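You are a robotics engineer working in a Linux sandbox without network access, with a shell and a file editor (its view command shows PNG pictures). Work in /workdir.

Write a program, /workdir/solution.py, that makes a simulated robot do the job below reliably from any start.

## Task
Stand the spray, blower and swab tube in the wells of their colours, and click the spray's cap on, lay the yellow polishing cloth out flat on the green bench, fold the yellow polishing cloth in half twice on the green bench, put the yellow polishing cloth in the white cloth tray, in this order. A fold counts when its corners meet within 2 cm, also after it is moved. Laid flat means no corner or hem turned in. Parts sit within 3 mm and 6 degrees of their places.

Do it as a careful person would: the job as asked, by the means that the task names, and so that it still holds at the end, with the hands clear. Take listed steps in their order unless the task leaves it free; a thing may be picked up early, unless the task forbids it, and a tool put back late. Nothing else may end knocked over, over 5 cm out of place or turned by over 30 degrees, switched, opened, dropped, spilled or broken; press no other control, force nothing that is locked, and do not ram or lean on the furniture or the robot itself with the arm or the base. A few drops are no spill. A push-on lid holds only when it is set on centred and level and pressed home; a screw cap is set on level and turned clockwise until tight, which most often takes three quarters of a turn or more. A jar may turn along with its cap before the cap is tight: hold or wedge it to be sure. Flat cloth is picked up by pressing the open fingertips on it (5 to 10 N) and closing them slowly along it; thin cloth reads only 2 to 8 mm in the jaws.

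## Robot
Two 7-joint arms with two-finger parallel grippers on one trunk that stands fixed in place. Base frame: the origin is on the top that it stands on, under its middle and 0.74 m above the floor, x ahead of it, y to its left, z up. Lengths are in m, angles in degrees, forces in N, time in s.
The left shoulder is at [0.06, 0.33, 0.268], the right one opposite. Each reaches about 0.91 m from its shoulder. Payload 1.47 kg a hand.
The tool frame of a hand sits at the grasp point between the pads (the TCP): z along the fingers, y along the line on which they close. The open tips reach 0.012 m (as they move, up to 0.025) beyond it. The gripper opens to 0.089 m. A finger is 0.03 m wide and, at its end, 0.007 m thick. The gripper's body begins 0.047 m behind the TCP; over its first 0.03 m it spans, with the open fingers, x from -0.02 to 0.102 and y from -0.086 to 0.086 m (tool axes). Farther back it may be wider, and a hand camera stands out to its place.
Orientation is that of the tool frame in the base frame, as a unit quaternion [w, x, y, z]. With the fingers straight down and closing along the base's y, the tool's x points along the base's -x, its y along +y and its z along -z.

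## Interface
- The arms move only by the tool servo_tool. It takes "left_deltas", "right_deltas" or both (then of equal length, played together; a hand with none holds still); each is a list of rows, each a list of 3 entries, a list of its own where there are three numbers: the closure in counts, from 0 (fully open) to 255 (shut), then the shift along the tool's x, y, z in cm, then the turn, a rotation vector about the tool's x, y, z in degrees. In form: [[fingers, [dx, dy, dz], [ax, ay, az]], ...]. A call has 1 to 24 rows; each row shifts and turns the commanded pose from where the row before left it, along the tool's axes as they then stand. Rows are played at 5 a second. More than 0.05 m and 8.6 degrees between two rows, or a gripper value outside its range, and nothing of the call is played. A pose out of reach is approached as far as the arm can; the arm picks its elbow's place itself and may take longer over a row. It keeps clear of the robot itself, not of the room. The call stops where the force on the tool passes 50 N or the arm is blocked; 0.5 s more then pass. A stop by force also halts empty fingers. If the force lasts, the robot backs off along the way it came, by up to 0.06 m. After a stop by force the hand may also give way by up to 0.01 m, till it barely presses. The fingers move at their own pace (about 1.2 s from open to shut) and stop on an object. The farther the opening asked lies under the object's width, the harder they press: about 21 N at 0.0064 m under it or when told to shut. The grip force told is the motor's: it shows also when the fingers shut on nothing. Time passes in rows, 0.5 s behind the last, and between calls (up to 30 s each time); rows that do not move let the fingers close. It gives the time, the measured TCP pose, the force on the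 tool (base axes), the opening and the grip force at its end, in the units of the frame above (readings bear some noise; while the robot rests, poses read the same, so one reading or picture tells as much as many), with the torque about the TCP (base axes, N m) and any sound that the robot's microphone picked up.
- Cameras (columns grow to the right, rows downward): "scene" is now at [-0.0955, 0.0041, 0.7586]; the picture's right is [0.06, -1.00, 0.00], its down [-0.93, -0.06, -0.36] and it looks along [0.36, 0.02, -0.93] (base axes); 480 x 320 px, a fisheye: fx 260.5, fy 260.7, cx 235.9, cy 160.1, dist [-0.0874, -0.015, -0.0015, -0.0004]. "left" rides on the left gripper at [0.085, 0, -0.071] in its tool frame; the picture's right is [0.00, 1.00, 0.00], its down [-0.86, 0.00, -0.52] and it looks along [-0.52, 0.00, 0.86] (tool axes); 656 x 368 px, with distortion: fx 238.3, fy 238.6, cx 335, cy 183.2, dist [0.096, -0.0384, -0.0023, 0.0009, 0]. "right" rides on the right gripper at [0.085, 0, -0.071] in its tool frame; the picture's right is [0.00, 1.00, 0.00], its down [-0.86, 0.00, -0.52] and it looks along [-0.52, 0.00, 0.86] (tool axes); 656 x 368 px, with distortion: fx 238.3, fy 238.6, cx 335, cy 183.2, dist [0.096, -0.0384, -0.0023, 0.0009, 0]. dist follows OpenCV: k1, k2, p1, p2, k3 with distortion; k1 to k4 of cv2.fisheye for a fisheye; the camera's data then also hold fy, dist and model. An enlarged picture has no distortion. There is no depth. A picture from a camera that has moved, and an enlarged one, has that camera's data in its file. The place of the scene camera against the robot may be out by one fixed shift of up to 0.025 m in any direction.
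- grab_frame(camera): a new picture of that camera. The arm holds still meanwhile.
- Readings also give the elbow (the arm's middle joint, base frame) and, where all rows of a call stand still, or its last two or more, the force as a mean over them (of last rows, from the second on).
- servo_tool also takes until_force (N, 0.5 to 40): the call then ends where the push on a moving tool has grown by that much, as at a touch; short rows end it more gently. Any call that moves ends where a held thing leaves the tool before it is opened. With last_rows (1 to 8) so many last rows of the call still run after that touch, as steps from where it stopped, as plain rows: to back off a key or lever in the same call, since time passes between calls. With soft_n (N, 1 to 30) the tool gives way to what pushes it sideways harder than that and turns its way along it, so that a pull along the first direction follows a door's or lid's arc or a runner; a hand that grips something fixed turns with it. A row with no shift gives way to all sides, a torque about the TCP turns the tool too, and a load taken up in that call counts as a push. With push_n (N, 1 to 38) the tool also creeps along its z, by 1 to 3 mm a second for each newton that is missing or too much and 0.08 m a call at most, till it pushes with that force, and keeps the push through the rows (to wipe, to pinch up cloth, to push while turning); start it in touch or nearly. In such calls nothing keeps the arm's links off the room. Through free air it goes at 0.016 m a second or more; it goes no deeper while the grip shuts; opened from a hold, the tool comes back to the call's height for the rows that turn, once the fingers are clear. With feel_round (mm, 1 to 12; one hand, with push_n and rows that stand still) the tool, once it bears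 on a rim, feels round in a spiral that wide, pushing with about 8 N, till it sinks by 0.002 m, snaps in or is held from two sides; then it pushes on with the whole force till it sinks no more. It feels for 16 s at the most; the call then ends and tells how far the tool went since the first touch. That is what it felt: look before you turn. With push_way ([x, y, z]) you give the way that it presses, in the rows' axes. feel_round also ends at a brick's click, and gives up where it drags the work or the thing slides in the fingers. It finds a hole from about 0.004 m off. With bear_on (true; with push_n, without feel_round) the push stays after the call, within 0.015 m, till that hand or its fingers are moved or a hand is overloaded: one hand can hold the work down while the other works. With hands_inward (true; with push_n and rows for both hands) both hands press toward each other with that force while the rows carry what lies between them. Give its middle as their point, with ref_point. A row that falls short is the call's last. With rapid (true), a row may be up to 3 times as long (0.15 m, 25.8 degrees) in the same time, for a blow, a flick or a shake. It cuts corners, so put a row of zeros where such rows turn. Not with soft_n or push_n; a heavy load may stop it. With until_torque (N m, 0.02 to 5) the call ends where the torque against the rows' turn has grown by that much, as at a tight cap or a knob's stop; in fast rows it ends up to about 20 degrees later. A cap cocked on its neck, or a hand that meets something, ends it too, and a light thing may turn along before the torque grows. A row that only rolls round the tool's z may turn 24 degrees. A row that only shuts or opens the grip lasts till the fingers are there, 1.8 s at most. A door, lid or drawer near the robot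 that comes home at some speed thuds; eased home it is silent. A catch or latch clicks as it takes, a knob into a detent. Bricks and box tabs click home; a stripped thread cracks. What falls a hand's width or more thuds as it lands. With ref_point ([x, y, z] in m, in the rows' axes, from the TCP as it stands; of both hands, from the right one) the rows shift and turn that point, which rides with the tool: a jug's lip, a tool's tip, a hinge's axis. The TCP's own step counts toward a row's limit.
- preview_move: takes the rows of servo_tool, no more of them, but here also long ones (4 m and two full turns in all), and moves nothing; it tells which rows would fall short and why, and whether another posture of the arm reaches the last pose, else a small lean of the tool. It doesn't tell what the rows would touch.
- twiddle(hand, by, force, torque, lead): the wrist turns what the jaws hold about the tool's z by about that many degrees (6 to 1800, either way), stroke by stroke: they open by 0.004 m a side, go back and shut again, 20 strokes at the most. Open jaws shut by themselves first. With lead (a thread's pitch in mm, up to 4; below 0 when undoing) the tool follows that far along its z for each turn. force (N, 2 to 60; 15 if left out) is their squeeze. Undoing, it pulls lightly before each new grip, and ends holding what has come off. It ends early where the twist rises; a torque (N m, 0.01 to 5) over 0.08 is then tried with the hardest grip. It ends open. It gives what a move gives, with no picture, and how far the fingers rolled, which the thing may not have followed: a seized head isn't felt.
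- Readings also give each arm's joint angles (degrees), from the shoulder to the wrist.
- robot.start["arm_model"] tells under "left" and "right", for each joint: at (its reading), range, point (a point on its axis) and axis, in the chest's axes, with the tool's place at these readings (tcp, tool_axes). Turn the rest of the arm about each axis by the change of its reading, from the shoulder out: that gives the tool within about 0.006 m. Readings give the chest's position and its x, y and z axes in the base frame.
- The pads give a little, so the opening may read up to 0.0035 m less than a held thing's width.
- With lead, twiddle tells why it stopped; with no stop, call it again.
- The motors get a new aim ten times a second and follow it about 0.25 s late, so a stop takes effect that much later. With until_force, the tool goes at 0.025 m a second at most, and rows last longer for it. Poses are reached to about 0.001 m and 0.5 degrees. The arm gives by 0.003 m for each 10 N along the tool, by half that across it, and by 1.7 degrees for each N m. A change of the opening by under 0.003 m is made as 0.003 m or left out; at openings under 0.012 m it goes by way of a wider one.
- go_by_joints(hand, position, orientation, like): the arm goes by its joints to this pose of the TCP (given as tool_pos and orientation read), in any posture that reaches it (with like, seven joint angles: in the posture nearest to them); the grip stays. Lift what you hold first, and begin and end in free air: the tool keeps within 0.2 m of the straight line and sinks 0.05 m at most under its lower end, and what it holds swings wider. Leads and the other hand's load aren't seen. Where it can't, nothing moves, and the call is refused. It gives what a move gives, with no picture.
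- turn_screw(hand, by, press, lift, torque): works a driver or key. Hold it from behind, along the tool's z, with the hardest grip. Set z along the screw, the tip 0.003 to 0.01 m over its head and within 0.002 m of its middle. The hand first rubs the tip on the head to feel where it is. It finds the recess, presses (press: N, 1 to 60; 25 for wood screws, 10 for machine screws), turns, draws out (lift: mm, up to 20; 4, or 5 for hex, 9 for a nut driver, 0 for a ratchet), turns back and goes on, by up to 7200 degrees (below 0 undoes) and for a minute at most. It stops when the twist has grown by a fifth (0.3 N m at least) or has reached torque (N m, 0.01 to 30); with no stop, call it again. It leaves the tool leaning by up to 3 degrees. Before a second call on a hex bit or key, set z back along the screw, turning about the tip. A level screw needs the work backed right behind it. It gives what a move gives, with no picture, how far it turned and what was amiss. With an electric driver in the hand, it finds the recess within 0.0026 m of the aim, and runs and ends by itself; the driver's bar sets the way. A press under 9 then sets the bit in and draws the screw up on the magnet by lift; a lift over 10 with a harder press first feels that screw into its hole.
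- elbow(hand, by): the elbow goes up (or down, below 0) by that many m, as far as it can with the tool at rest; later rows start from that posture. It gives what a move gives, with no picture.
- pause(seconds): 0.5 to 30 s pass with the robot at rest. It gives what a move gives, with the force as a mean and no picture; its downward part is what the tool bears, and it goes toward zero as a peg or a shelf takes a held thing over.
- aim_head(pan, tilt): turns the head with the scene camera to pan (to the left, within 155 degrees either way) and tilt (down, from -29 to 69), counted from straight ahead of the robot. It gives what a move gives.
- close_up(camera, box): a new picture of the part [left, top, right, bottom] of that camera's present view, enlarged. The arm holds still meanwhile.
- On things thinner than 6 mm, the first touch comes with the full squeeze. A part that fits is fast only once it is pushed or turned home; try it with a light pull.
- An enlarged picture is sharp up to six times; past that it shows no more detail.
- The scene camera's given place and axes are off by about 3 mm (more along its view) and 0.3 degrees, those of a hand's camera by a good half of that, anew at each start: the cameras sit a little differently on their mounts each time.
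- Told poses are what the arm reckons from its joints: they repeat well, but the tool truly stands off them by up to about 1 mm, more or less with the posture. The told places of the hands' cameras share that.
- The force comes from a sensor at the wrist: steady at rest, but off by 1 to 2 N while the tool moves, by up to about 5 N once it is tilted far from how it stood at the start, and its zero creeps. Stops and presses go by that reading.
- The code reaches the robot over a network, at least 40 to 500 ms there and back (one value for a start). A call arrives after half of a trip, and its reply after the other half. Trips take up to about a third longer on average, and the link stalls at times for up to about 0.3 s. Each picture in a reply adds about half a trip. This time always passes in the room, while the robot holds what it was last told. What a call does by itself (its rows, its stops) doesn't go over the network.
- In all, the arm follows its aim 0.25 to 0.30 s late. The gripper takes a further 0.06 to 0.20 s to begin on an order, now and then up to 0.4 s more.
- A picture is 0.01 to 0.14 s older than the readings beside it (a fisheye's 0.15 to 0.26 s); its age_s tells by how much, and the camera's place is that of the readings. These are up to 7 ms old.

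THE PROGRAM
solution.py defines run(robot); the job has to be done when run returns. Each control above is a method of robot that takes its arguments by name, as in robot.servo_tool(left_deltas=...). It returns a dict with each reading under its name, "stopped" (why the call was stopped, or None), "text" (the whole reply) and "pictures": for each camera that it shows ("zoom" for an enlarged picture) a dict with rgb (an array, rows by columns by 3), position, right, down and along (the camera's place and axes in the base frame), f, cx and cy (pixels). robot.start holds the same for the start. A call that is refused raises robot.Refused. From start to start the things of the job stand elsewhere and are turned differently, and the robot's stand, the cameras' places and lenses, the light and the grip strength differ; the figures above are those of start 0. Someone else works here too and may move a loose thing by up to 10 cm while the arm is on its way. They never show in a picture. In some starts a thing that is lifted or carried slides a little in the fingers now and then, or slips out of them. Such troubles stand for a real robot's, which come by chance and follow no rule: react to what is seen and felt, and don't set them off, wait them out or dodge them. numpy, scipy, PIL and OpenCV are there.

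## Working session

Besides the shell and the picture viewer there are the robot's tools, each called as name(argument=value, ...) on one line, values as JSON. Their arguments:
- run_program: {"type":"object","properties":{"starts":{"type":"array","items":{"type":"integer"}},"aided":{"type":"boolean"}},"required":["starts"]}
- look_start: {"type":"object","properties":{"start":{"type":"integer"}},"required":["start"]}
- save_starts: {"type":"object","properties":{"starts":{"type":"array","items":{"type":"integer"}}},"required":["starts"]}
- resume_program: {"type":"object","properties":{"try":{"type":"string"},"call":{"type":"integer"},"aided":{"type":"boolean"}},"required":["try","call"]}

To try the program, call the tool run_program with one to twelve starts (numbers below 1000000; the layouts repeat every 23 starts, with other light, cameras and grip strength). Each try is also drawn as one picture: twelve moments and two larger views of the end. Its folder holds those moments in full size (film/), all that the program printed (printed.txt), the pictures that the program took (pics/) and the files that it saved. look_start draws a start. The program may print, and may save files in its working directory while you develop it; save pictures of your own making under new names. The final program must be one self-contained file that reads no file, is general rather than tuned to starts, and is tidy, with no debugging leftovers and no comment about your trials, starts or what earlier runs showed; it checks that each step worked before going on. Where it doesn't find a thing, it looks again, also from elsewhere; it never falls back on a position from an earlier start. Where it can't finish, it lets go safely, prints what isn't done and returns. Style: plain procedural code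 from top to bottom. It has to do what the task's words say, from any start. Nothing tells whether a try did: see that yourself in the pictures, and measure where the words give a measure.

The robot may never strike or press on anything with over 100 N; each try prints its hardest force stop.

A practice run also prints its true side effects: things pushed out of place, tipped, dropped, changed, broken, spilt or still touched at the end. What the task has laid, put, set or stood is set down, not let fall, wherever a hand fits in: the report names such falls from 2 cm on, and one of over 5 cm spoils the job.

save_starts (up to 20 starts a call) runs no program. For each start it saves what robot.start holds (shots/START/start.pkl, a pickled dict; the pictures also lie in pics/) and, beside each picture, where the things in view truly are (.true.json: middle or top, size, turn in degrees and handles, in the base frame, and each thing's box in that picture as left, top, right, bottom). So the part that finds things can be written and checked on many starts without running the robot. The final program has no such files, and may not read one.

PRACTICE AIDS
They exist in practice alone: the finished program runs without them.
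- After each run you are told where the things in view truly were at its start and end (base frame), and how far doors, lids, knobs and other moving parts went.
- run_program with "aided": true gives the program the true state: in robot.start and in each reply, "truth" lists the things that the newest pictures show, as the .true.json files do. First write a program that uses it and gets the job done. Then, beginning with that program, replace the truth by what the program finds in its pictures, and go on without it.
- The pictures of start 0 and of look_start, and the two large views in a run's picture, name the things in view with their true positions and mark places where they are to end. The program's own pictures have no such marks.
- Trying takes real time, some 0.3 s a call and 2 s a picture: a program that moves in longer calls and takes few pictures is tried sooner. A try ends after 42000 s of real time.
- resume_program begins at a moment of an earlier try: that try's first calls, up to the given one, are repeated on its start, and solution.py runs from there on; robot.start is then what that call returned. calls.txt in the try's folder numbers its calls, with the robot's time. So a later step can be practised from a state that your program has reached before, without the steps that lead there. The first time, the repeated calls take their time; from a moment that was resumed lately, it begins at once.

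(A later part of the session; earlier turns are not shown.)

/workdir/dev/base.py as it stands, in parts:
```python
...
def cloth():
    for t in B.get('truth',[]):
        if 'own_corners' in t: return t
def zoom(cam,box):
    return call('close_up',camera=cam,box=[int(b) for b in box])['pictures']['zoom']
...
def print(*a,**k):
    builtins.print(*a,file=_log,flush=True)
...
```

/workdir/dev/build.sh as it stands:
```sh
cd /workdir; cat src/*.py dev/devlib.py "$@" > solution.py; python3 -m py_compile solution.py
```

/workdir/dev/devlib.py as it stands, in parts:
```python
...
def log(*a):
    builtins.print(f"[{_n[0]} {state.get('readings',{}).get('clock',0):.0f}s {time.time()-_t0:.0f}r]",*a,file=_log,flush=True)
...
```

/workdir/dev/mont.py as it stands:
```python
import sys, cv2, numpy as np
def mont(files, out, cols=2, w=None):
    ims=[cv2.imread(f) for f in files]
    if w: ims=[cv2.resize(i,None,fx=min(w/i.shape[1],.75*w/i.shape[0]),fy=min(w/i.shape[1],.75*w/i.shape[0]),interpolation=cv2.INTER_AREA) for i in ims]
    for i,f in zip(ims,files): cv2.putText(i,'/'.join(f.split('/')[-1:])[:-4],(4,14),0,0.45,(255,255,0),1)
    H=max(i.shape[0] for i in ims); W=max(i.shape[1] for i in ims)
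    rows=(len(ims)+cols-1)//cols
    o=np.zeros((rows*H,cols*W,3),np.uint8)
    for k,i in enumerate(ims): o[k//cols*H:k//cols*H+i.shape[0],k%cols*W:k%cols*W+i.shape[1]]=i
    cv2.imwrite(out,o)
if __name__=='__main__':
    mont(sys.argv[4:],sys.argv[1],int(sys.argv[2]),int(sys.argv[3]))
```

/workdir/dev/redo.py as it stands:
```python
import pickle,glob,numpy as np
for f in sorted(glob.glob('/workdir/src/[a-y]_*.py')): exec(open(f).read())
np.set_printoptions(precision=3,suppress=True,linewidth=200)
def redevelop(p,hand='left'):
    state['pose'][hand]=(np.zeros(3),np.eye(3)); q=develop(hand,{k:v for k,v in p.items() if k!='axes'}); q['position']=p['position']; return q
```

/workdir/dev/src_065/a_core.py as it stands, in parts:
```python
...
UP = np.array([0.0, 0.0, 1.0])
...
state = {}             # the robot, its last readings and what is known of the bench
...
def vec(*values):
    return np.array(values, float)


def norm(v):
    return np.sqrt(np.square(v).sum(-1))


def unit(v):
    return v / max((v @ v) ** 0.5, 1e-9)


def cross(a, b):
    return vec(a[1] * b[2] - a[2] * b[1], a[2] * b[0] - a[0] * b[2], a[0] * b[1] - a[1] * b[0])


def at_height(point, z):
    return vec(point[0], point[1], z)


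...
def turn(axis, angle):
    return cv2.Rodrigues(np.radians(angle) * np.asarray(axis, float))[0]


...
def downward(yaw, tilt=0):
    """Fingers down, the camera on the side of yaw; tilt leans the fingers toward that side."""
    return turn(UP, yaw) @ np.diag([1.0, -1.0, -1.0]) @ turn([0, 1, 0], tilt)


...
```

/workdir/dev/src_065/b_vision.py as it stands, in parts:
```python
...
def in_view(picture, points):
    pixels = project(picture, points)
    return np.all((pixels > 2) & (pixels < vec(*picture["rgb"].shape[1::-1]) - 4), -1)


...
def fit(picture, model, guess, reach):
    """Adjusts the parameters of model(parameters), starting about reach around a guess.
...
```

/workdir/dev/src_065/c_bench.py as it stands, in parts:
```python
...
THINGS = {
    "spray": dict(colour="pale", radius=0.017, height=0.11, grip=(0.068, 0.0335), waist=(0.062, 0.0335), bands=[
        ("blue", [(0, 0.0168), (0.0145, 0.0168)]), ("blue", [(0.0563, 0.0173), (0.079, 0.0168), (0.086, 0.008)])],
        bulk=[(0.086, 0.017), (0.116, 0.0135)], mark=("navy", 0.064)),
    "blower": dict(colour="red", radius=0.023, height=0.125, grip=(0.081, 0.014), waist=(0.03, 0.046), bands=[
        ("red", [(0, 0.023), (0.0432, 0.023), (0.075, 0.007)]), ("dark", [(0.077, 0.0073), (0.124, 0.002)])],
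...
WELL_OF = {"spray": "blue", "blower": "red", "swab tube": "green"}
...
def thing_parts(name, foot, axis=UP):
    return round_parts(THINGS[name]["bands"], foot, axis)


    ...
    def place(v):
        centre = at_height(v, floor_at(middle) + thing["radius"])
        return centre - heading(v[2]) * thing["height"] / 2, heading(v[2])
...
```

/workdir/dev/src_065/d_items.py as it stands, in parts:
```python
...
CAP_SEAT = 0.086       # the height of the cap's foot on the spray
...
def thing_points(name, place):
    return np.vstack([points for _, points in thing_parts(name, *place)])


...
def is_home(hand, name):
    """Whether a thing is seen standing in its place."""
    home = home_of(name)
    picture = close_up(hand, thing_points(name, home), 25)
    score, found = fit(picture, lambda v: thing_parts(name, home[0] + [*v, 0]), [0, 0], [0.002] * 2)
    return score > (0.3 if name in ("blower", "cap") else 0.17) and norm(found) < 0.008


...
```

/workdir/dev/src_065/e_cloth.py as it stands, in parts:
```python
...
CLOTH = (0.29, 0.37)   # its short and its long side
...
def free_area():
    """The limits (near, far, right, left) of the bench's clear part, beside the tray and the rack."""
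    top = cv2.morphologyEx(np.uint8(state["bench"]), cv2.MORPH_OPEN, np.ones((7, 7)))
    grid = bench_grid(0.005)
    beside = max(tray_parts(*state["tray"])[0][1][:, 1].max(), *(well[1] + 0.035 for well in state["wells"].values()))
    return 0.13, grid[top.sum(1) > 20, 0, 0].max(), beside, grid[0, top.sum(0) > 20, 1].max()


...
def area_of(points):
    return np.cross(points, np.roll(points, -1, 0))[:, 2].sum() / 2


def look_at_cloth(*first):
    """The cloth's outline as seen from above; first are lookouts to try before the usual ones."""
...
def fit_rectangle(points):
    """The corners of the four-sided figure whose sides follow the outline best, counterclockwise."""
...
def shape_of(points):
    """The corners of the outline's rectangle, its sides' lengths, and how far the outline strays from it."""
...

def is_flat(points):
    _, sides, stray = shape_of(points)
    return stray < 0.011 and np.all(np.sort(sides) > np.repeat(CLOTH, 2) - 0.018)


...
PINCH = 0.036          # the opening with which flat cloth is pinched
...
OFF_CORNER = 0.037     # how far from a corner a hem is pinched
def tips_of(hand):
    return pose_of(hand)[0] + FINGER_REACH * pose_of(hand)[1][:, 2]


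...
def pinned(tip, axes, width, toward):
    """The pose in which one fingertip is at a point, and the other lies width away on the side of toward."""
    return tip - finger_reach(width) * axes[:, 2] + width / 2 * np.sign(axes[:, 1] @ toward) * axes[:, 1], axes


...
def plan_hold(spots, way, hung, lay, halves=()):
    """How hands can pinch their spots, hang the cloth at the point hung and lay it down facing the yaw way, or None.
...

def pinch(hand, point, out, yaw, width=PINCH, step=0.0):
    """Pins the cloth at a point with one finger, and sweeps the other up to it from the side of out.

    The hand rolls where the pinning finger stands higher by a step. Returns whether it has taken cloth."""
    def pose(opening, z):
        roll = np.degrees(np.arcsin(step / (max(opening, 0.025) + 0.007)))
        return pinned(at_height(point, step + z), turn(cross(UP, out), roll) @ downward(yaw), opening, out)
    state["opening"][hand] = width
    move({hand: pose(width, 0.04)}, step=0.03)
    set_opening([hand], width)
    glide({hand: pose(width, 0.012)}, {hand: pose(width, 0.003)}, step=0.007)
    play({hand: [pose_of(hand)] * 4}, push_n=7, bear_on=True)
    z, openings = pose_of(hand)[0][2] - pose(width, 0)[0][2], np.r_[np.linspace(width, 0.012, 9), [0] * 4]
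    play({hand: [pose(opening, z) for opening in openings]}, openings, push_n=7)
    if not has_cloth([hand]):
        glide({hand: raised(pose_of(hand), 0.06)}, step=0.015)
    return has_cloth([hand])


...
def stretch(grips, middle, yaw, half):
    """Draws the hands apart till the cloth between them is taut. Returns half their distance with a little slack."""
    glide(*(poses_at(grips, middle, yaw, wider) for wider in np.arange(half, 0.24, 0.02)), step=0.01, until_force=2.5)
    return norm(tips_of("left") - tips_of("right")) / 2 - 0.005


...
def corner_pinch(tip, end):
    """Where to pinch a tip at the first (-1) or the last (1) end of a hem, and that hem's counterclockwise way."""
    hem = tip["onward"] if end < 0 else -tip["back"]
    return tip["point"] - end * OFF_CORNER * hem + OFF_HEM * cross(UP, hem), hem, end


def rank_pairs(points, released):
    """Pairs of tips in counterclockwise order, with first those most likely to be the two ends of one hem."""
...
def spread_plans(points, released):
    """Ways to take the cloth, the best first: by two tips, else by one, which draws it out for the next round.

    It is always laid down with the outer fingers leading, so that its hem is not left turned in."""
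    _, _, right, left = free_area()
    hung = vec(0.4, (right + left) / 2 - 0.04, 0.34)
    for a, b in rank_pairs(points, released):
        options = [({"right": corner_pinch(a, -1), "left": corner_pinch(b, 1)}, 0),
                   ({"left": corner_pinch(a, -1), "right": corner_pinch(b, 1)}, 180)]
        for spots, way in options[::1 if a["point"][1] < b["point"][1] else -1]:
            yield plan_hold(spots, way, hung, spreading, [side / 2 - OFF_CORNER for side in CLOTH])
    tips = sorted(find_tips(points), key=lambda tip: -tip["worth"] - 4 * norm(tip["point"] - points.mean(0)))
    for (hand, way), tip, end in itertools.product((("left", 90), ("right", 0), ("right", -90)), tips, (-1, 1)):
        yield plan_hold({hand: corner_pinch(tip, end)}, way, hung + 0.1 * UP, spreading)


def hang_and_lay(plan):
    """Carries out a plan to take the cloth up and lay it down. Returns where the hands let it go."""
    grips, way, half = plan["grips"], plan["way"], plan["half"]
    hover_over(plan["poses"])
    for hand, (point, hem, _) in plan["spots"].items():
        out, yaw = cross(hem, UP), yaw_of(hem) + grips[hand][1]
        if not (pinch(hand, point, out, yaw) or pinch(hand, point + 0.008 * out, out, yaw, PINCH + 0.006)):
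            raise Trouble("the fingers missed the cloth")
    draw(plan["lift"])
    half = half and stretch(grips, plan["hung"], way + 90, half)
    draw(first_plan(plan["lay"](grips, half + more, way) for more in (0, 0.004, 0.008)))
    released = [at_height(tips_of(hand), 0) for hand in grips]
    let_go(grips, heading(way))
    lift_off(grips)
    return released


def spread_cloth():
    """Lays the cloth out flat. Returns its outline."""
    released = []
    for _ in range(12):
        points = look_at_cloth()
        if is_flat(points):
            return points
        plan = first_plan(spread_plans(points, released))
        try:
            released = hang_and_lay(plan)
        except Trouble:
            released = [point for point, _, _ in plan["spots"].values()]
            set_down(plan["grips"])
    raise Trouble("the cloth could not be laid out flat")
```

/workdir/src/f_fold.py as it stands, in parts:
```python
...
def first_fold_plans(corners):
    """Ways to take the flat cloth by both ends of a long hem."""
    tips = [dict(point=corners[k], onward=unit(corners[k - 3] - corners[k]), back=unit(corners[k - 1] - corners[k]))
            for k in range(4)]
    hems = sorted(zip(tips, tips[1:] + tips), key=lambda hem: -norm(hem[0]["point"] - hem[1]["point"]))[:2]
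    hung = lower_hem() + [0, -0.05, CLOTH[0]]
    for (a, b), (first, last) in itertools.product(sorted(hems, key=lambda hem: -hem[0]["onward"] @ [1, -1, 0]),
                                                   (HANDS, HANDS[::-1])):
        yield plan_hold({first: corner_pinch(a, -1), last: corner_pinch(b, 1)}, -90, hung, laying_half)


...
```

View /tmp/m.png

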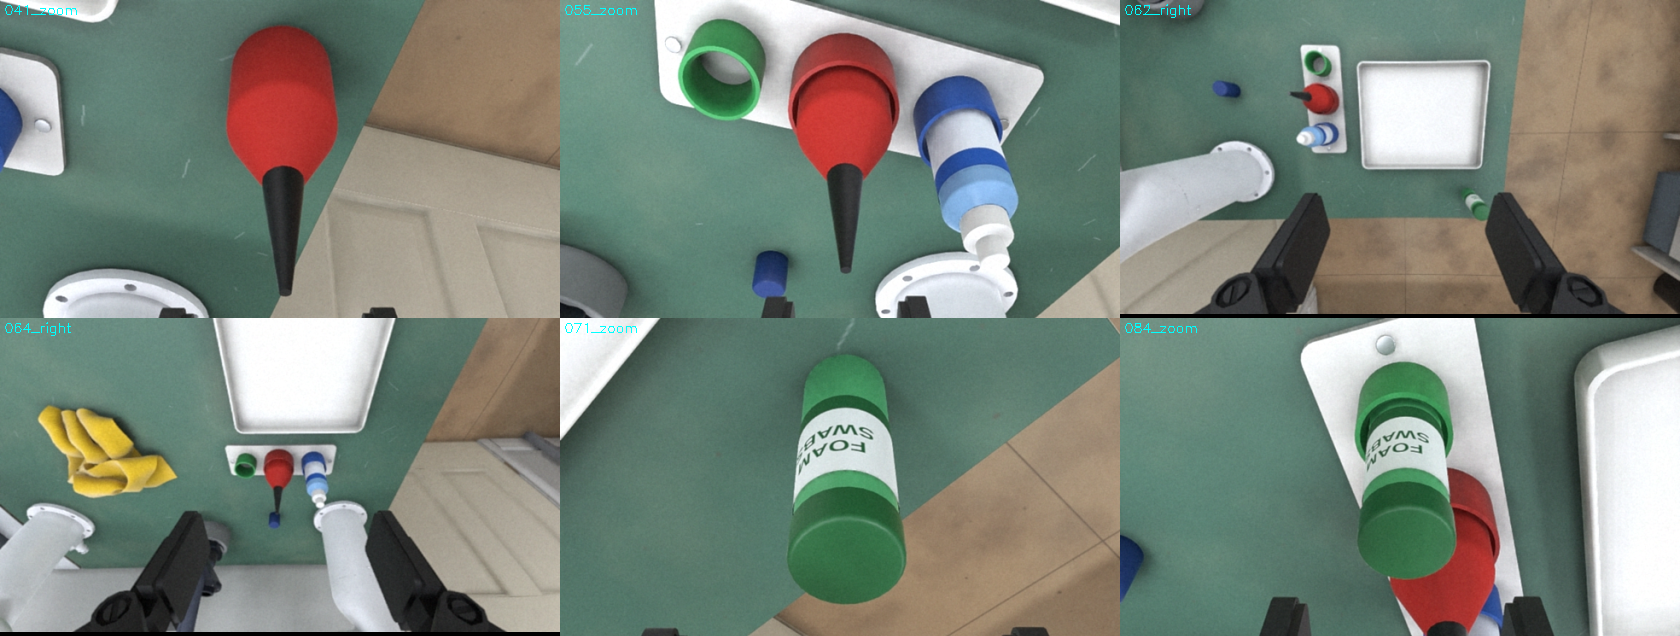

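```bash
cd /workdir && cat runs/067_start2/pics/055_zoom.json | head -c 900; echo; cat > /tmp/h.py <<'E'
exec(open('/workdir/dev/redo.py').read())
import json,sys,re
def load(f):
    j=json.load(open(f[:-4]+'.json')); p={k:(np.array(v) if isinstance(v,list) else v) for k,v in j.items()}
    p['rgb']=cv2.imread(f)[...,::-1].copy(); return p
for d in sorted(glob.glob('/workdir/runs/067_*')+glob.glob('/workdir/runs/051_*')):
    try: o=pickle.load(open(d+'/out.pkl','rb'))['state']
    except Exception as e: print(d,e); continue
    state.update(o); print(d)
    for f in sorted(glob.glob(d+'/pics/*zoom.png'))[:14]:
        p=load(f); p['position']=p['position']+np.array([p['right'],p['down'],p['along']]).T@np.zeros(3)
        q=redevelop(p,'right'); out=[]
        for name in THINGS:
            home=(state['wells']['blue']+CAP_SEAT*UP) if name=='cap' else state['wells'][WELL_OF[name]]
            pts=thing_points(name,(home,UP))
            if not in_view(q,pts).mean()>.9: continue
            s,v=fit(q,lambda v:thing_parts(name,home+[*v,0]),[0,0],[.002]*2)
            s2,v2=fit(q,lambda v:thing_parts(name,home+[*v,0])[-1:],[0,0],[.002]*2)
            out.append(f"{name} {s:.2f}/{norm(v)*1000:.0f} top {s2:.2f}/{norm(v2)*1000:.0f}")
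        if out: print('  ',f[-12:],' | '.join(out))
E
python3 /tmp/h.py 2>&1 | cut -c1-170
```

```text
{"position": [0.3637, -0.152, 0.2255], "right": [0.2594, -0.9658, 0.0017], "down": [-0.6083, -0.162, 0.777], "along": [-0.7501, -0.2025, -0.6295], "f": 513.0, "cx": 331.4, "cy": 295.1, "age_s": 0.044}
/workdir/runs/051_start10
   012_zoom.png swab tube 0.11/5 top 0.09/17
   032_zoom.png spray 0.28/1 top 0.57/1
   055_zoom.png spray 0.30/1 top 0.63/1 | blower 0.40/4 top 0.63/4
   077_zoom.png swab tube 0.41/2 top 0.84/2
   094_zoom.png spray 0.31/0 top 0.59/0
   102_zoom.png cap 0.44/1 top 0.44/1
   110_zoom.png swab tube 0.41/5 top 0.73/5
/workdir/runs/051_start2
   012_zoom.png swab tube 0.12/4 top 0.00/13
   128_zoom.png spray 0.32/1 top 0.60/1
   148_zoom.png spray 0.35/2 top 0.65/2 | blower 0.29/5 top 0.70/3 | swab tube 0.08/4 top 0.00/12 | cap 0.02/18 top 0.02/18
   174_zoom.png swab tube 0.35/1 top 0.73/1
/workdir/runs/051_start3
   010_zoom.png swab tube 0.12/4 top 0.09/17
   029_zoom.png spray 0.32/2 top 0.65/2
   051_zoom.png spray 0.19/3 top 0.60/2 | blower 0.25/3 top 0.61/3 | swab tube 0.09/4 top 0.07/3
   073_zoom.png swab tube 0.37/3 top 0.75/3
   090_zoom.png spray 0.34/2 top 0.67/2
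   099_zoom.png cap 0.50/5 top 0.50/5
   106_zoom.png swab tube 0.44/2 top 0.83/2
/workdir/runs/051_start7
   012_zoom.png swab tube 0.12/5 top 0.00/11
   033_zoom.png spray 0.23/5 top 0.64/1
   055_zoom.png spray 0.34/0 top 0.65/0 | blower 0.40/6 top 0.70/1 | swab tube 0.16/5 top 0.00/0 | cap 0.03/21 top 0.03/21
   077_zoom.png swab tube 0.26/2 top 0.54/2
   113_zoom.png cap 0.01/18 top 0.01/18
   122_zoom.png cap 0.51/2 top 0.51/2
/workdir/runs/067_start18
   005_zoom.png spray 0.16/4 top 0.10/5 | cap 0.15/15 top 0.15/15
   010_zoom.png swab tube 0.08/5 top 0.00/11
   029_zoom.png spray 0.25/7 top 0.61/2
   051_zoom.png spray 0.35/2 top 0.66/2 | blower 0.42/1 top 0.67/1 | swab tube 0.10/1 top 0.00/12 | cap 0.36/32 top 0.36/32
   080_zoom.png swab tube 0.35/2 top 0.72/2
   096_zoom.png spray 0.34/2 top 0.65/2
   104_zoom.png cap 0.56/2 top 0.56/2
/workdir/runs/067_start2
   012_zoom.png swab tube 0.12/5 top 0.00/17
   032_zoom.png spray 0.32/1 top 0.59/1
   055_zoom.png spray 0.34/1 top 0.65/1 | blower 0.27/5 top 0.67/2 | swab tube 0.12/5 top 0.08/17 | cap 0.03/17 top 0.03/17
   084_zoom.png swab tube 0.38/2 top 0.77/2
   100_zoom.png spray 0.32/1 top 0.63/1
   109_zoom.png cap 0.56/1 top 0.56/1
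   116_zoom.png swab tube 0.49/6 top 0.83/6
/workdir/runs/067_start4
   015_zoom.png swab tube 0.12/5 top 0.00/17
   034_zoom.png spray 0.33/2 top 0.62/2
   056_zoom.png spray 0.32/2 top 0.64/2 | blower 0.39/3 top 0.61/3 | swab tube 0.11/4 top 0.07/5
   066_zoom.png spray 0.36/3 top 0.64/3
   080_zoom.png swab tube 0.25/2 top 0.55/2
   114_zoom.png spray 0.33/2 top 0.63/2
   122_zoom.png cap 0.45/2 top 0.45/2
   129_zoom.png swab tube 0.42/2 top 0.82/2
/workdir/runs/067_start9
   009_zoom.png swab tube 0.12/4 top 0.09/15
   029_zoom.png spray 0.30/1 top 0.56/1
   050_zoom.png spray 0.34/1 top 0.63/1 | blower 0.42/3 top 0.66/3 | swab tube 0.12/4 top 0.07/12 | cap 0.34/33 top 0.34/33
   073_zoom.png swab tube 0.37/1 top 0.75/1
   090_zoom.png cap 0.37/29 top 0.37/29
   098_zoom.png cap 0.42/1 top 0.42/1
   105_zoom.png swab tube 0.00/0 top 0.00/0
```

```bash
cd /workdir && python3 - <<'E'
import re
s=open('src/d_items.py').read()
s=s.replace('''    """Whether a thing is seen standing in its place."""''','''    """Whether a thing's upper band is seen where it is when the thing stands in its place."""''')
s=s.replace('''lambda v: thing_parts(name, home[0] + [*v, 0]), [0, 0], [0.002] * 2)
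    return score > (0.3 if name in ("blower", "cap") else 0.17) and norm(found) < 0.008''','''lambda v: thing_parts(name, home[0] + [*v, 0])[-1:], [0, 0], [0.002] * 2)
    return score > 0.28 and norm(found) < 0.008''')
open('src/d_items.py','w').write(s)
E
head -24 runs/051_start2/log.txt | cut -c1-200; sed -n 11,100p runs/051_start2/calls.txt | awk '{printf "%s:%s ",$1,$4}'; ls runs/051_start2/pics | grep png | head -40 | tr '\n' ' '
```

```text
[22 32s 33r] STOP servo_tool stopped in row 10 (right hand): touch
[26 40s 41r] STOP servo_tool stopped in row 4 (right hand): touch
[27 41s 42r] transfer (spray,(right,-15,-30,-15)) -> False
[40 58s 60r] STOP servo_tool stopped in row 10 (right hand): touch
[44 66s 67r] STOP servo_tool stopped in row 6 (right hand): touch
[45 67s 70r] transfer (spray,(right,-15,-30,-15)) -> False
[57 82s 85r] STOP servo_tool stopped in row 5 (right hand): the held thing left the tool
[57 82s 85r] transfer (spray,(right,15,-30,15)) -> False
[75 110s 112r] STOP servo_tool stopped in row 10 (right hand): touch
[79 118s 120r] STOP servo_tool stopped in row 7 (right hand): touch
[80 119s 121r] transfer (spray,(right,-45,-20,0)) -> False
[88 128s 130r] transfer (spray,(right,0,-30,0)) -> False
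[102 149s 151r] STOP servo_tool stopped in row 7 (right hand): touch
[103 151s 153r] transfer (spray,(right,-90,-30,-15)) -> True
[105 152s 155r] home spray ([0.241, -0.249, 0.06], 0)
[120 174s 176r] STOP servo_tool stopped in row 7 (right hand): touch
[121 175s 177r] transfer (blower,(right,15,-20,15)) -> True
[130 188s 260r] TROUBLE there is no room to grip the blower
[143 239s 300r] STOP servo_tool stopped in row 6 (right hand): touch
[144 240s 301r] transfer (swab tube,(right,45,-10,75)) -> True
[146 241s 302r] home swab tube ([0.241, -0.124, 0.05], 0)
[162 262s 323r] STOP servo_tool stopped in row 11 (right hand): touch
[165 267s 329r] transfer (cap,(right,60,-30,60)) -> True
[171 273s 334r] STOP servo_tool stopped in row 5 (right hand): touch
11:go_by_joints 12:servo_tool 13:grab_frame 14:servo_tool 15:grab_frame 16:close_up 17:servo_tool 18:servo_tool 19:servo_tool 20:servo_tool 21:servo_tool 22:servo_tool 23:servo_tool 24:servo_tool 25:servo_tool 26:servo_tool 27:servo_tool 28:servo_tool 29:go_by_joints 30:servo_tool 31:grab_frame 32:servo_tool 33:grab_frame 34:close_up 35:servo_tool 36:servo_tool 37:servo_tool 38:servo_tool 39:servo_tool 40:servo_tool 41:servo_tool 42:servo_tool 43:servo_tool 44:servo_tool 45:servo_tool 46:servo_tool 47:go_by_joints 48:servo_tool 49:grab_frame 50:servo_tool 51:grab_frame 52:close_up 53:servo_tool 54:servo_tool 55:servo_tool 56:servo_tool 57:servo_tool 58:pause 59:servo_tool 60:go_by_joints 61:grab_frame 62:go_by_joints 63:grab_frame 64:go_by_joints 65:servo_tool 66:grab_frame 67:servo_tool 68:grab_frame 69:close_up 70:servo_tool 71:servo_tool 72:servo_tool 73:servo_tool 74:servo_tool 75:servo_tool 76:servo_tool 77:servo_tool 78:servo_tool 79:servo_tool 80:servo_tool 81:servo_tool 82:go_by_joints 83:servo_tool 84:grab_frame 85:servo_tool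 86:grab_frame 87:close_up 88:servo_tool 89:servo_tool 90:go_by_joints 91:servo_tool 92:grab_frame 93:servo_tool 94:grab_frame 95:close_up 96:servo_tool 97:servo_tool 98:servo_tool 99:servo_tool 100:servo_tool 000_left.png 000_right.png 000_scene.png 004_right.png 005_zoom.png 006_right.png 008_right.png 011_right.png 012_zoom.png 015_right.png 018_right.png 019_zoom.png 038_right.png 040_right.png 041_zoom.png 060_right.png 063_right.png 064_zoom.png 075_right.png 078_right.png 081_right.png 084_right.png 085_zoom.png 103_right.png 106_right.png 107_zoom.png 113_right.png 115_right.png 116_zoom.png 128_zoom.png 134_right.png 136_right.png 137_zoom.png 148_zoom.png 154_right.png 156_right.png 160_right.png 162_right.png 163_zoom.png 174_zoom.png 
```

```bash
cd /workdir/runs/051_start2 && ls . film | tr '\n' ' '; cat printed.txt | head; python3 ../../dev/mont.py /tmp/m.png 4 420 pics/019_zoom.png pics/038_right.png pics/041_zoom.png pics/064_zoom.png pics/078_right.png pics/085_zoom.png pics/107_zoom.png pics/116_zoom.png
```

```text
.: calls.txt film film.png log.txt out.pkl pics printed.txt solution.py views.png  film: 00_0s.png 01_49s.png 02_98s.png 03_158s.png 04_307s.png 05_457s.png 06_551s.png 07_633s.png 08_782s.png 09_843s.png 10_912s.png 11_970s.png Not done: putting the blower in its place, as there is no room to grip the blower.
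```

View /tmp/m.png

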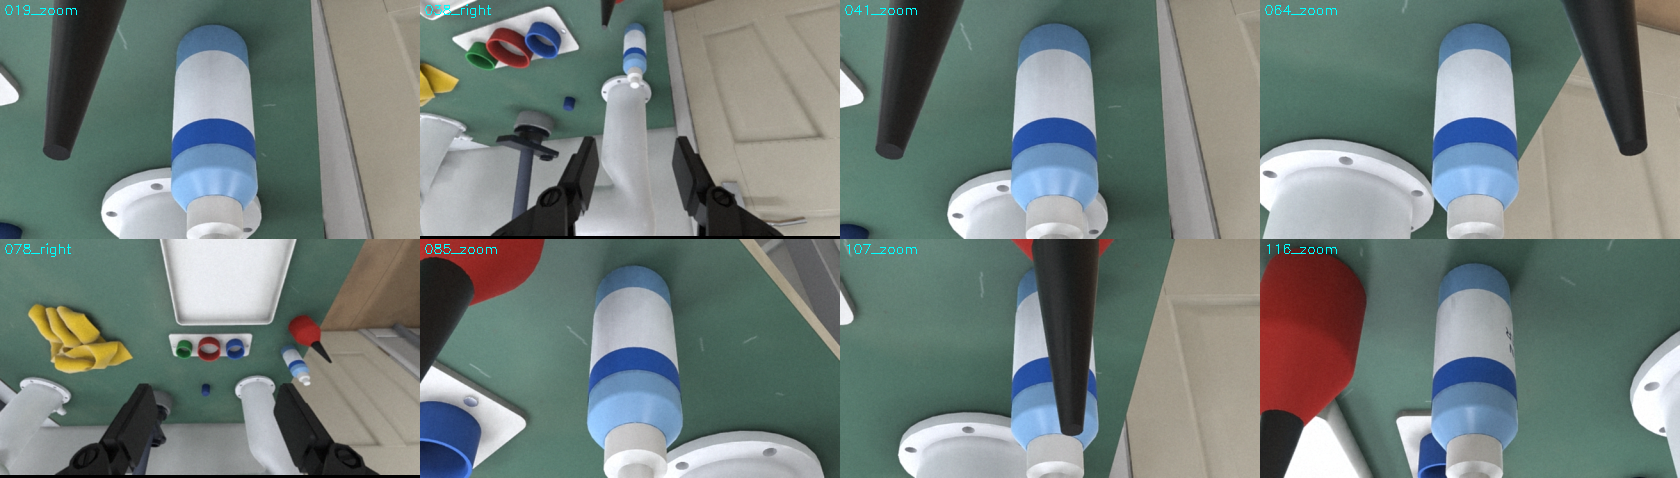

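```bash
cd /workdir && cat dev/e36.py; cat > /tmp/f.py <<'E'
exec(open('/workdir/dev/redo.py').read())
rows=[]
for f in sorted(glob.glob('/workdir/runs/06[78]*/out.pkl')+glob.glob('/workdir/runs/051*/out.pkl')):
    o=pickle.load(open(f,'rb'))
    for s in o['shots']:
        t=s['truth']
        if s['pts'] is None or not t or t['lies_open']<0.9: continue
        c,sides,stray=shape_of(s['pts']); k=np.array(t['own_corners'])
        rows.append((t['lies_open'],f.split('/')[3],s['call'],round(area_of(s['pts'])/(.292*.371),3),(np.sort(sides)*1000).round().astype(int).tolist(),round(stray*1000),np.sort(norm(k-np.roll(k,1,0))*1000).round().astype(int).tolist(),round(k[:,2].max()*1000),round(t['top_z']*1000)))
for r in sorted(rows)[::-1]: print(*r)
E
python3 /tmp/f.py
```

```text
V={}
def landing(hem, way): return [hem - (OFF_HEM + behind) * heading(way) + z * UP for behind, z in V['profile']]
def stretch(grips, middle, yaw, half):
    glide(*(poses_at(grips, middle, yaw, wider) for wider in np.arange(half, 0.24, 0.02)), step=0.01, until_force=2.5)
    d=norm(tips_of("left") - tips_of("right")); log('taut',mm(d),reading('left','wrist_force'),reading('right','wrist_force'))
    return d / 2 - V['slack']
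P0=((0.03, 0.04), (-0.005, 0.022), (-0.004, 0.013), (0, 0.005))
P1=((0.03,0.06),(-0.012,0.04),(0.008,0.012),(0.008,0.006),(0,0.005))
before('let_go',lambda *a:log('F',reading('left','wrist_force'),reading('right','wrist_force')))
def run(robot):
    reboot(robot,'028_start1'); released=[]
    for slack,profile in variant():
        V.update(slack=slack,profile=profile); points=look_at_cloth(); is_flat(points); log('next',slack,profile is P1)
        released=hang_and_lay(first_plan(spread_plans(points, released)))
    is_flat(look_at_cloth())
1.0 068_start1 57 0.994 [287, 287, 373, 375] 13 [292, 294, 372, 376] 6 15
1.0 068_start1 30 1.009 [292, 293, 373, 374] 5 [291, 291, 375, 377] 6 7
1.0 067_start18 246 1.005 [291, 294, 371, 375] 6 [289, 295, 366, 373] 6 8
0.99 068_start1 84 1.009 [292, 293, 372, 376] 5 [292, 293, 371, 377] 6 8
0.99 051_start2 240 0.981 [284, 284, 371, 373] 9 [294, 295, 371, 372] 9 15
0.98 067_start9 188 0.989 [284, 299, 367, 372] 21 [280, 281, 356, 374] 21 21
0.98 067_start9 160 0.981 [285, 289, 368, 372] 15 [276, 292, 359, 366] 20 20
0.98 051_start7 231 0.995 [287, 290, 372, 375] 6 [292, 293, 368, 370] 7 8
0.98 051_start3 148 1.002 [292, 294, 369, 375] 10 [271, 283, 370, 371] 19 19
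0.98 051_start10 361 0.985 [291, 292, 363, 371] 9 [284, 291, 366, 371] 10 11
0.98 051_start10 129 0.999 [292, 294, 367, 372] 4 [290, 293, 370, 376] 3 7
0.97 067_start4 619 0.971 [278, 282, 371, 377] 14 [292, 293, 369, 375] 2 21
0.97 067_start4 592 0.983 [282, 286, 371, 377] 13 [292, 293, 368, 377] 2 19
0.97 067_start4 565 0.959 [277, 279, 368, 376] 16 [291, 293, 365, 376] 3 25
0.97 067_start4 295 0.975 [281, 285, 370, 375] 13 [290, 292, 368, 373] 2 19
0.97 067_start2 278 0.989 [290, 292, 363, 375] 7 [282, 292, 367, 373] 6 11
0.97 067_start18 219 0.98 [281, 296, 366, 373] 16 [261, 290, 335, 371] 6 18
0.97 051_start2 403 0.973 [283, 287, 369, 370] 7 [290, 292, 363, 372] 8 12
0.96 068_start1 3 0.962 [280, 285, 367, 371] 7 [284, 284, 370, 371] 8 15
0.96 067_start4 646 0.983 [284, 284, 371, 376] 11 [293, 293, 368, 378] 3 18
0.96 067_start4 484 0.967 [278, 281, 369, 377] 15 [292, 292, 363, 378] 3 24
0.96 067_start4 376 0.974 [281, 283, 370, 376] 14 [291, 295, 365, 378] 4 22
0.96 067_start4 268 0.979 [284, 291, 364, 374] 14 [290, 295, 360, 375] 2 18
0.96 067_start4 241 0.973 [290, 291, 352, 374] 14 [271, 292, 370, 374] 5 16
0.95 068_start1 138 0.957 [265, 289, 375, 376] 5 [268, 284, 374, 376] 6 21
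0.95 067_start4 457 0.957 [275, 277, 370, 377] 17 [292, 293, 365, 374] 2 24
0.95 067_start4 403 0.949 [274, 275, 367, 377] 19 [292, 292, 362, 376] 3 27
0.95 067_start2 251 0.95 [275, 278, 369, 372] 16 [291, 292, 361, 373] 6 25
0.95 067_start2 197 0.95 [275, 278, 367, 372] 17 [289, 291, 361, 372] 6 24
0.95 067_start18 191 0.959 [288, 295, 350, 363] 5 [289, 291, 351, 360] 6 16
0.94 067_start9 414 0.953 [279, 287, 356, 375] 9 [281, 293, 347, 372] 1 16
0.94 067_start4 511 0.951 [274, 277, 366, 377] 19 [293, 294, 362, 375] 2 27
0.94 067_start4 430 0.968 [279, 281, 370, 376] 14 [291, 292, 363, 376] 3 23
0.94 067_start4 349 0.942 [270, 277, 367, 375] 22 [290, 293, 362, 372] 2 28
0.94 067_start4 322 0.961 [278, 282, 364, 377] 16 [291, 292, 355, 377] 2 22
0.94 067_start2 224 0.947 [266, 289, 360, 377] 21 [285, 293, 358, 374] 4 23
0.94 067_start2 170 0.943 [270, 285, 359, 375] 23 [289, 290, 353, 368] 4 21
0.93 067_start9 342 0.934 [269, 280, 359, 373] 24 [290, 292, 354, 372] 5 29
0.93 067_start4 538 0.942 [275, 279, 357, 377] 19 [290, 295, 350, 378] 3 26
0.93 067_start18 164 0.941 [285, 292, 352, 355] 17 [263, 288, 370, 373] 5 22
0.92 067_start9 216 0.931 [265, 285, 361, 377] 26 [279, 290, 341, 363] 20 23
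0.91 068_start1 192 0.902 [247, 273, 370, 377] 13 [260, 281, 369, 377] 6 24
```

```bash
cd /workdir && python3 - <<'E'
s=open('src/e_cloth.py').read()
s=s.replace('''def is_flat(points):
    _, sides, stray = shape_of(points)
    return stray < 0.011 and np.all(np.sort(sides) > np.repeat(CLOTH, 2) - 0.018)
''','''def unevenness(points, sides=CLOTH):
    """How far an outline is from a rectangle with these sides."""
    _, found, stray = shape_of(points)
    return max(stray, np.abs(np.sort(found) - np.repeat(sides, 2)).max())


def hems_of(corners):
    """The sides of a rectangle, each as a pair of tips."""
    tips = [dict(point=corners[k], onward=unit(corners[k - 3] - corners[k]), back=unit(corners[k - 1] - corners[k]))
            for k in range(4)]
    return list(zip(tips, tips[1:] + tips))
''')
s=s.replace('''Returns half their distance with a little slack."""''','''Returns half their distance."""''')
s=s.replace('''tips_of("right")) / 2 - 0.005''','''tips_of("right")) / 2''')
s=s.replace('for more in (0, 0.004, 0.008)','for more in (0, 0.002, 0.004)')
s=s.replace('''    for a, b in rank_pairs(points, released):
        options''','''    hems = hems_of(fit_rectangle(points)) if area_of(points) > 0.8 * CLOTH[0] * CLOTH[1] else []
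    for a, b in rank_pairs(points, released) + hems:
        options''')
s=s.replace('''    for _ in range(12):
        points = look_at_cloth()
        if is_flat(points):''','''    for count in range(16):
        points = look_at_cloth()
        if unevenness(points) < (0.011 if count < 9 else 0.016):''')
s=s.replace('''def pinch(hand, point, out, yaw, width=PINCH, step=0.0):
    """Pins the cloth at a point with one finger, and sweeps the other up to it from the side of out.

    The hand rolls where the pinning finger stands higher by a step. Returns whether it has taken cloth."""
    def pose(opening, z):
        roll = np.degrees(np.arcsin(step / (max(opening, 0.025) + 0.007)))
        return pinned(at_height(point, step + z), turn(cross(UP, out), roll) @ downward(yaw), opening, out)
''','''def pinch(hand, point, out, yaw, width=PINCH):
    """Pins the cloth at a point with one finger, and sweeps the other up to it from the side of out.

    Returns whether it has taken cloth."""
    def pose(opening, z):
        return pinned(at_height(point, z), downward(yaw), opening, out)
''')
open('src/e_cloth.py','w').write(s)
s=open('src/f_fold.py').read()
s=s.replace('''    tips = [dict(point=corners[k], onward=unit(corners[k - 3] - corners[k]), back=unit(corners[k - 1] - corners[k]))
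            for k in range(4)]
    hems = sorted(zip(tips, tips[1:] + tips), key''','''    hems = sorted(hems_of(corners), key''')
open('src/f_fold.py','w').write(s)
E
cat > /tmp/p.py <<'E'
exec(open('/workdir/dev/redo.py').read())
import time
for run,calls in (('067_start9',(160,188,216,342)),('067_start18',(164,191,219)),('067_start4',(241,268))):
  o=pickle.load(open(f'/workdir/runs/{run}/out.pkl','rb')); state.update(o['state']); print(run,free_area())
  for s in o['shots']:
    if s['call'] in calls:
        pts=s['pts']; print(s['call'],(fit_rectangle(pts)[:,:2]*1000).round().tolist(),len(rank_pairs(pts,[])))
        _, _, right, left = free_area(); hung = vec(0.4, (right + left) / 2 - 0.04, 0.34)
        for a,b in hems_of(fit_rectangle(pts)):
            r=[]
            for spots,way in [({"right": corner_pinch(a, -1), "left": corner_pinch(b, 1)}, 0),({"left": corner_pinch(a, -1), "right": corner_pinch(b, 1)}, 180)]:
                t=time.time(); r.append((way,bool(plan_hold(spots, way, hung, spreading, [side / 2 - OFF_CORNER for side in CLOTH])),bool(plan_hold(spots, way, hung, spreading)),round(time.time()-t,1)))
            print('   ',(a['point'][:2]*1000).round(),(b['point'][:2]*1000).round(),r)
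E
python3 /tmp/p.py
```

```text
067_start9 (0.13, np.float64(0.56), np.float64(-0.08881154849476314), np.float64(0.44000000000000017))
160 [[238.0, 349.0], [238.0, -22.0], [524.0, -23.0], [527.0, 346.0]] 5
    [238. 349.] [238. -22.] [(0, False, False, 0.1), (180, False, False, 0.1)]
    [238. -22.] [524. -23.] [(0, False, False, 0.1), (180, True, True, 0.1)]
    [524. -23.] [527. 346.] [(0, True, True, 0.1), (180, False, False, 0.1)]
    [527. 346.] [238. 349.] [(0, False, False, 0.1), (180, False, False, 0.1)]
188 [[146.0, 25.0], [517.0, 7.0], [521.0, 306.0], [154.0, 309.0]] 2
    [146.  25.] [517.   7.] [(0, True, True, 0.1), (180, True, True, 0.1)]
    [517.   7.] [521. 306.] [(0, False, False, 0.2), (180, False, False, 0.1)]
    [521. 306.] [154. 309.] [(0, False, False, 0.1), (180, False, False, 0.1)]
    [154. 309.] [146.  25.] [(0, False, False, 0.1), (180, False, False, 0.1)]
216 [[267.0, 338.0], [247.0, -22.0], [531.0, -25.0], [532.0, 352.0]] 2
    [267. 338.] [247. -22.] [(0, False, False, 0.1), (180, True, True, 0.1)]
    [247. -22.] [531. -25.] [(0, False, False, 0.1), (180, True, True, 0.1)]
    [531. -25.] [532. 352.] [(0, True, True, 0.1), (180, False, False, 0.1)]
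    [532. 352.] [267. 338.] [(0, False, False, 0.1), (180, False, False, 0.1)]
342 [[240.0, 362.0], [243.0, -11.0], [512.0, -7.0], [519.0, 352.0]] 6
    [240. 362.] [243. -11.] [(0, False, False, 0.1), (180, False, False, 0.1)]
    [243. -11.] [512.  -7.] [(0, False, False, 0.1), (180, False, False, 0.1)]
    [512.  -7.] [519. 352.] [(0, True, True, 0.1), (180, False, False, 0.1)]
    [519. 352.] [240. 362.] [(0, False, False, 0.1), (180, False, False, 0.1)]
067_start18 (0.13, np.float64(0.6100000000000001), np.float64(-0.1393507399964728), np.float64(0.3900000000000001))
164 [[222.0, 260.0], [218.0, -25.0], [573.0, -19.0], [574.0, 273.0]] 3
    [222. 260.] [218. -25.] [(0, False, False, 0.1), (180, False, False, 0.1)]
    [218. -25.] [573. -19.] [(0, True, True, 0.1), (180, True, True, 0.1)]
    [573. -19.] [574. 273.] [(0, True, True, 0.1), (180, False, False, 0.1)]
    [574. 273.] [222. 260.] [(0, False, False, 0.1), (180, False, False, 0.1)]
191 [[221.0, -33.0], [584.0, -33.0], [584.0, 255.0], [234.0, 262.0]] 4
    [221. -33.] [584. -33.] [(0, True, True, 0.1), (180, True, True, 0.1)]
    [584. -33.] [584. 255.] [(0, True, True, 0.1), (180, False, False, 0.1)]
    [584. 255.] [234. 262.] [(0, False, False, 0.1), (180, False, False, 0.1)]
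    [234. 262.] [221. -33.] [(0, False, False, 0.1), (180, False, False, 0.1)]
219 [[292.0, -55.0], [589.0, -58.0], [575.0, 307.0], [294.0, 318.0]] 2
    [292. -55.] [589. -58.] [(0, True, True, 0.1), (180, True, True, 0.1)]
    [589. -58.] [575. 307.] [(0, True, True, 0.1), (180, False, False, 0.1)]
    [575. 307.] [294. 318.] [(0, False, False, 0.1), (180, False, False, 0.1)]
    [294. 318.] [292. -55.] [(0, False, False, 0.1), (180, True, True, 0.1)]
067_start4 (0.13, np.float64(0.6100000000000001), np.float64(-0.08993151281283301), np.float64(0.44000000000000017))
241 [[290.0, 352.0], [291.0, -22.0], [582.0, -4.0], [580.0, 348.0]] 4
    [290. 352.] [291. -22.] [(0, False, False, 0.1), (180, True, True, 0.1)]
    [291. -22.] [582.  -4.] [(0, True, True, 0.1), (180, True, True, 0.1)]
    [582.  -4.] [580. 348.] [(0, True, True, 0.1), (180, False, False, 0.1)]
    [580. 348.] [290. 352.] [(0, False, False, 0.1), (180, False, False, 0.1)]
268 [[290.0, 349.0], [299.0, -15.0], [582.0, -20.0], [581.0, 354.0]] 4
    [290. 349.] [299. -15.] [(0, False, False, 0.1), (180, True, True, 0.1)]
    [299. -15.] [582. -20.] [(0, True, True, 0.1), (180, True, True, 0.1)]
    [582. -20.] [581. 354.] [(0, True, True, 0.1), (180, False, False, 0.1)]
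    [581. 354.] [290. 349.] [(0, False, False, 0.1), (180, False, False, 0.1)]
```

```bash
cd /workdir
cat > dev/sum.sh <<'E'
# usage: sum.sh runprefix   (very compact summary of full runs)
cd /workdir; for d in runs/$1_*; do echo "== $d $(tail -1 $d/log.txt | cut -d']' -f1) printed: $(cat $d/printed.txt | tr '\n' ' ' | cut -c1-200)"; python3 - $d <<'P'
import sys,re
out=[]
for l in open(sys.argv[1]+'/log.txt'):
    m=re.match(r'\[(\d+) \S+ \S+\] (.*)',l)
    if not m: continue
    n,t=m.groups(); t=t.replace(', ',',')
    if t.startswith('shape'):
        q=re.match(r'shape (\[.*?\]) (\d+) open (\S+)',t); o=q[3]
        out.append(f"{n}:{o}" + (f"/{q[2]}" if o!='None' and (float(o)>.85) else ''))
    elif re.match('FLAT|FOLD|END',t):
        g=re.search(r'gaps (\[.*?\]) (\[.*?\])',t); out.append(f"\n {n} {t.split()[0]} {g[1]}{g[2]}")
    elif re.match('TROUBLE|set_down',t): out.append(f"\n {n} {t[:110]}")
    elif t.startswith('transfer') and 'False' in t: out.append(f"{n}:fail-{t[10:15]}")
    elif t.startswith('STOP') and 'touch' not in t: out.append(f"\n {n} {t[:100]}")
    elif t.startswith('pinch') and float(t.split()[-1])<.0007: out.append(f"{n}:miss")
print(' '+' '.join(out))
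P
done
E
sh dev/build.sh dev/clothlog.py dev/hooks.py; cp -r src dev/src_069
```

```text
(no output)
```

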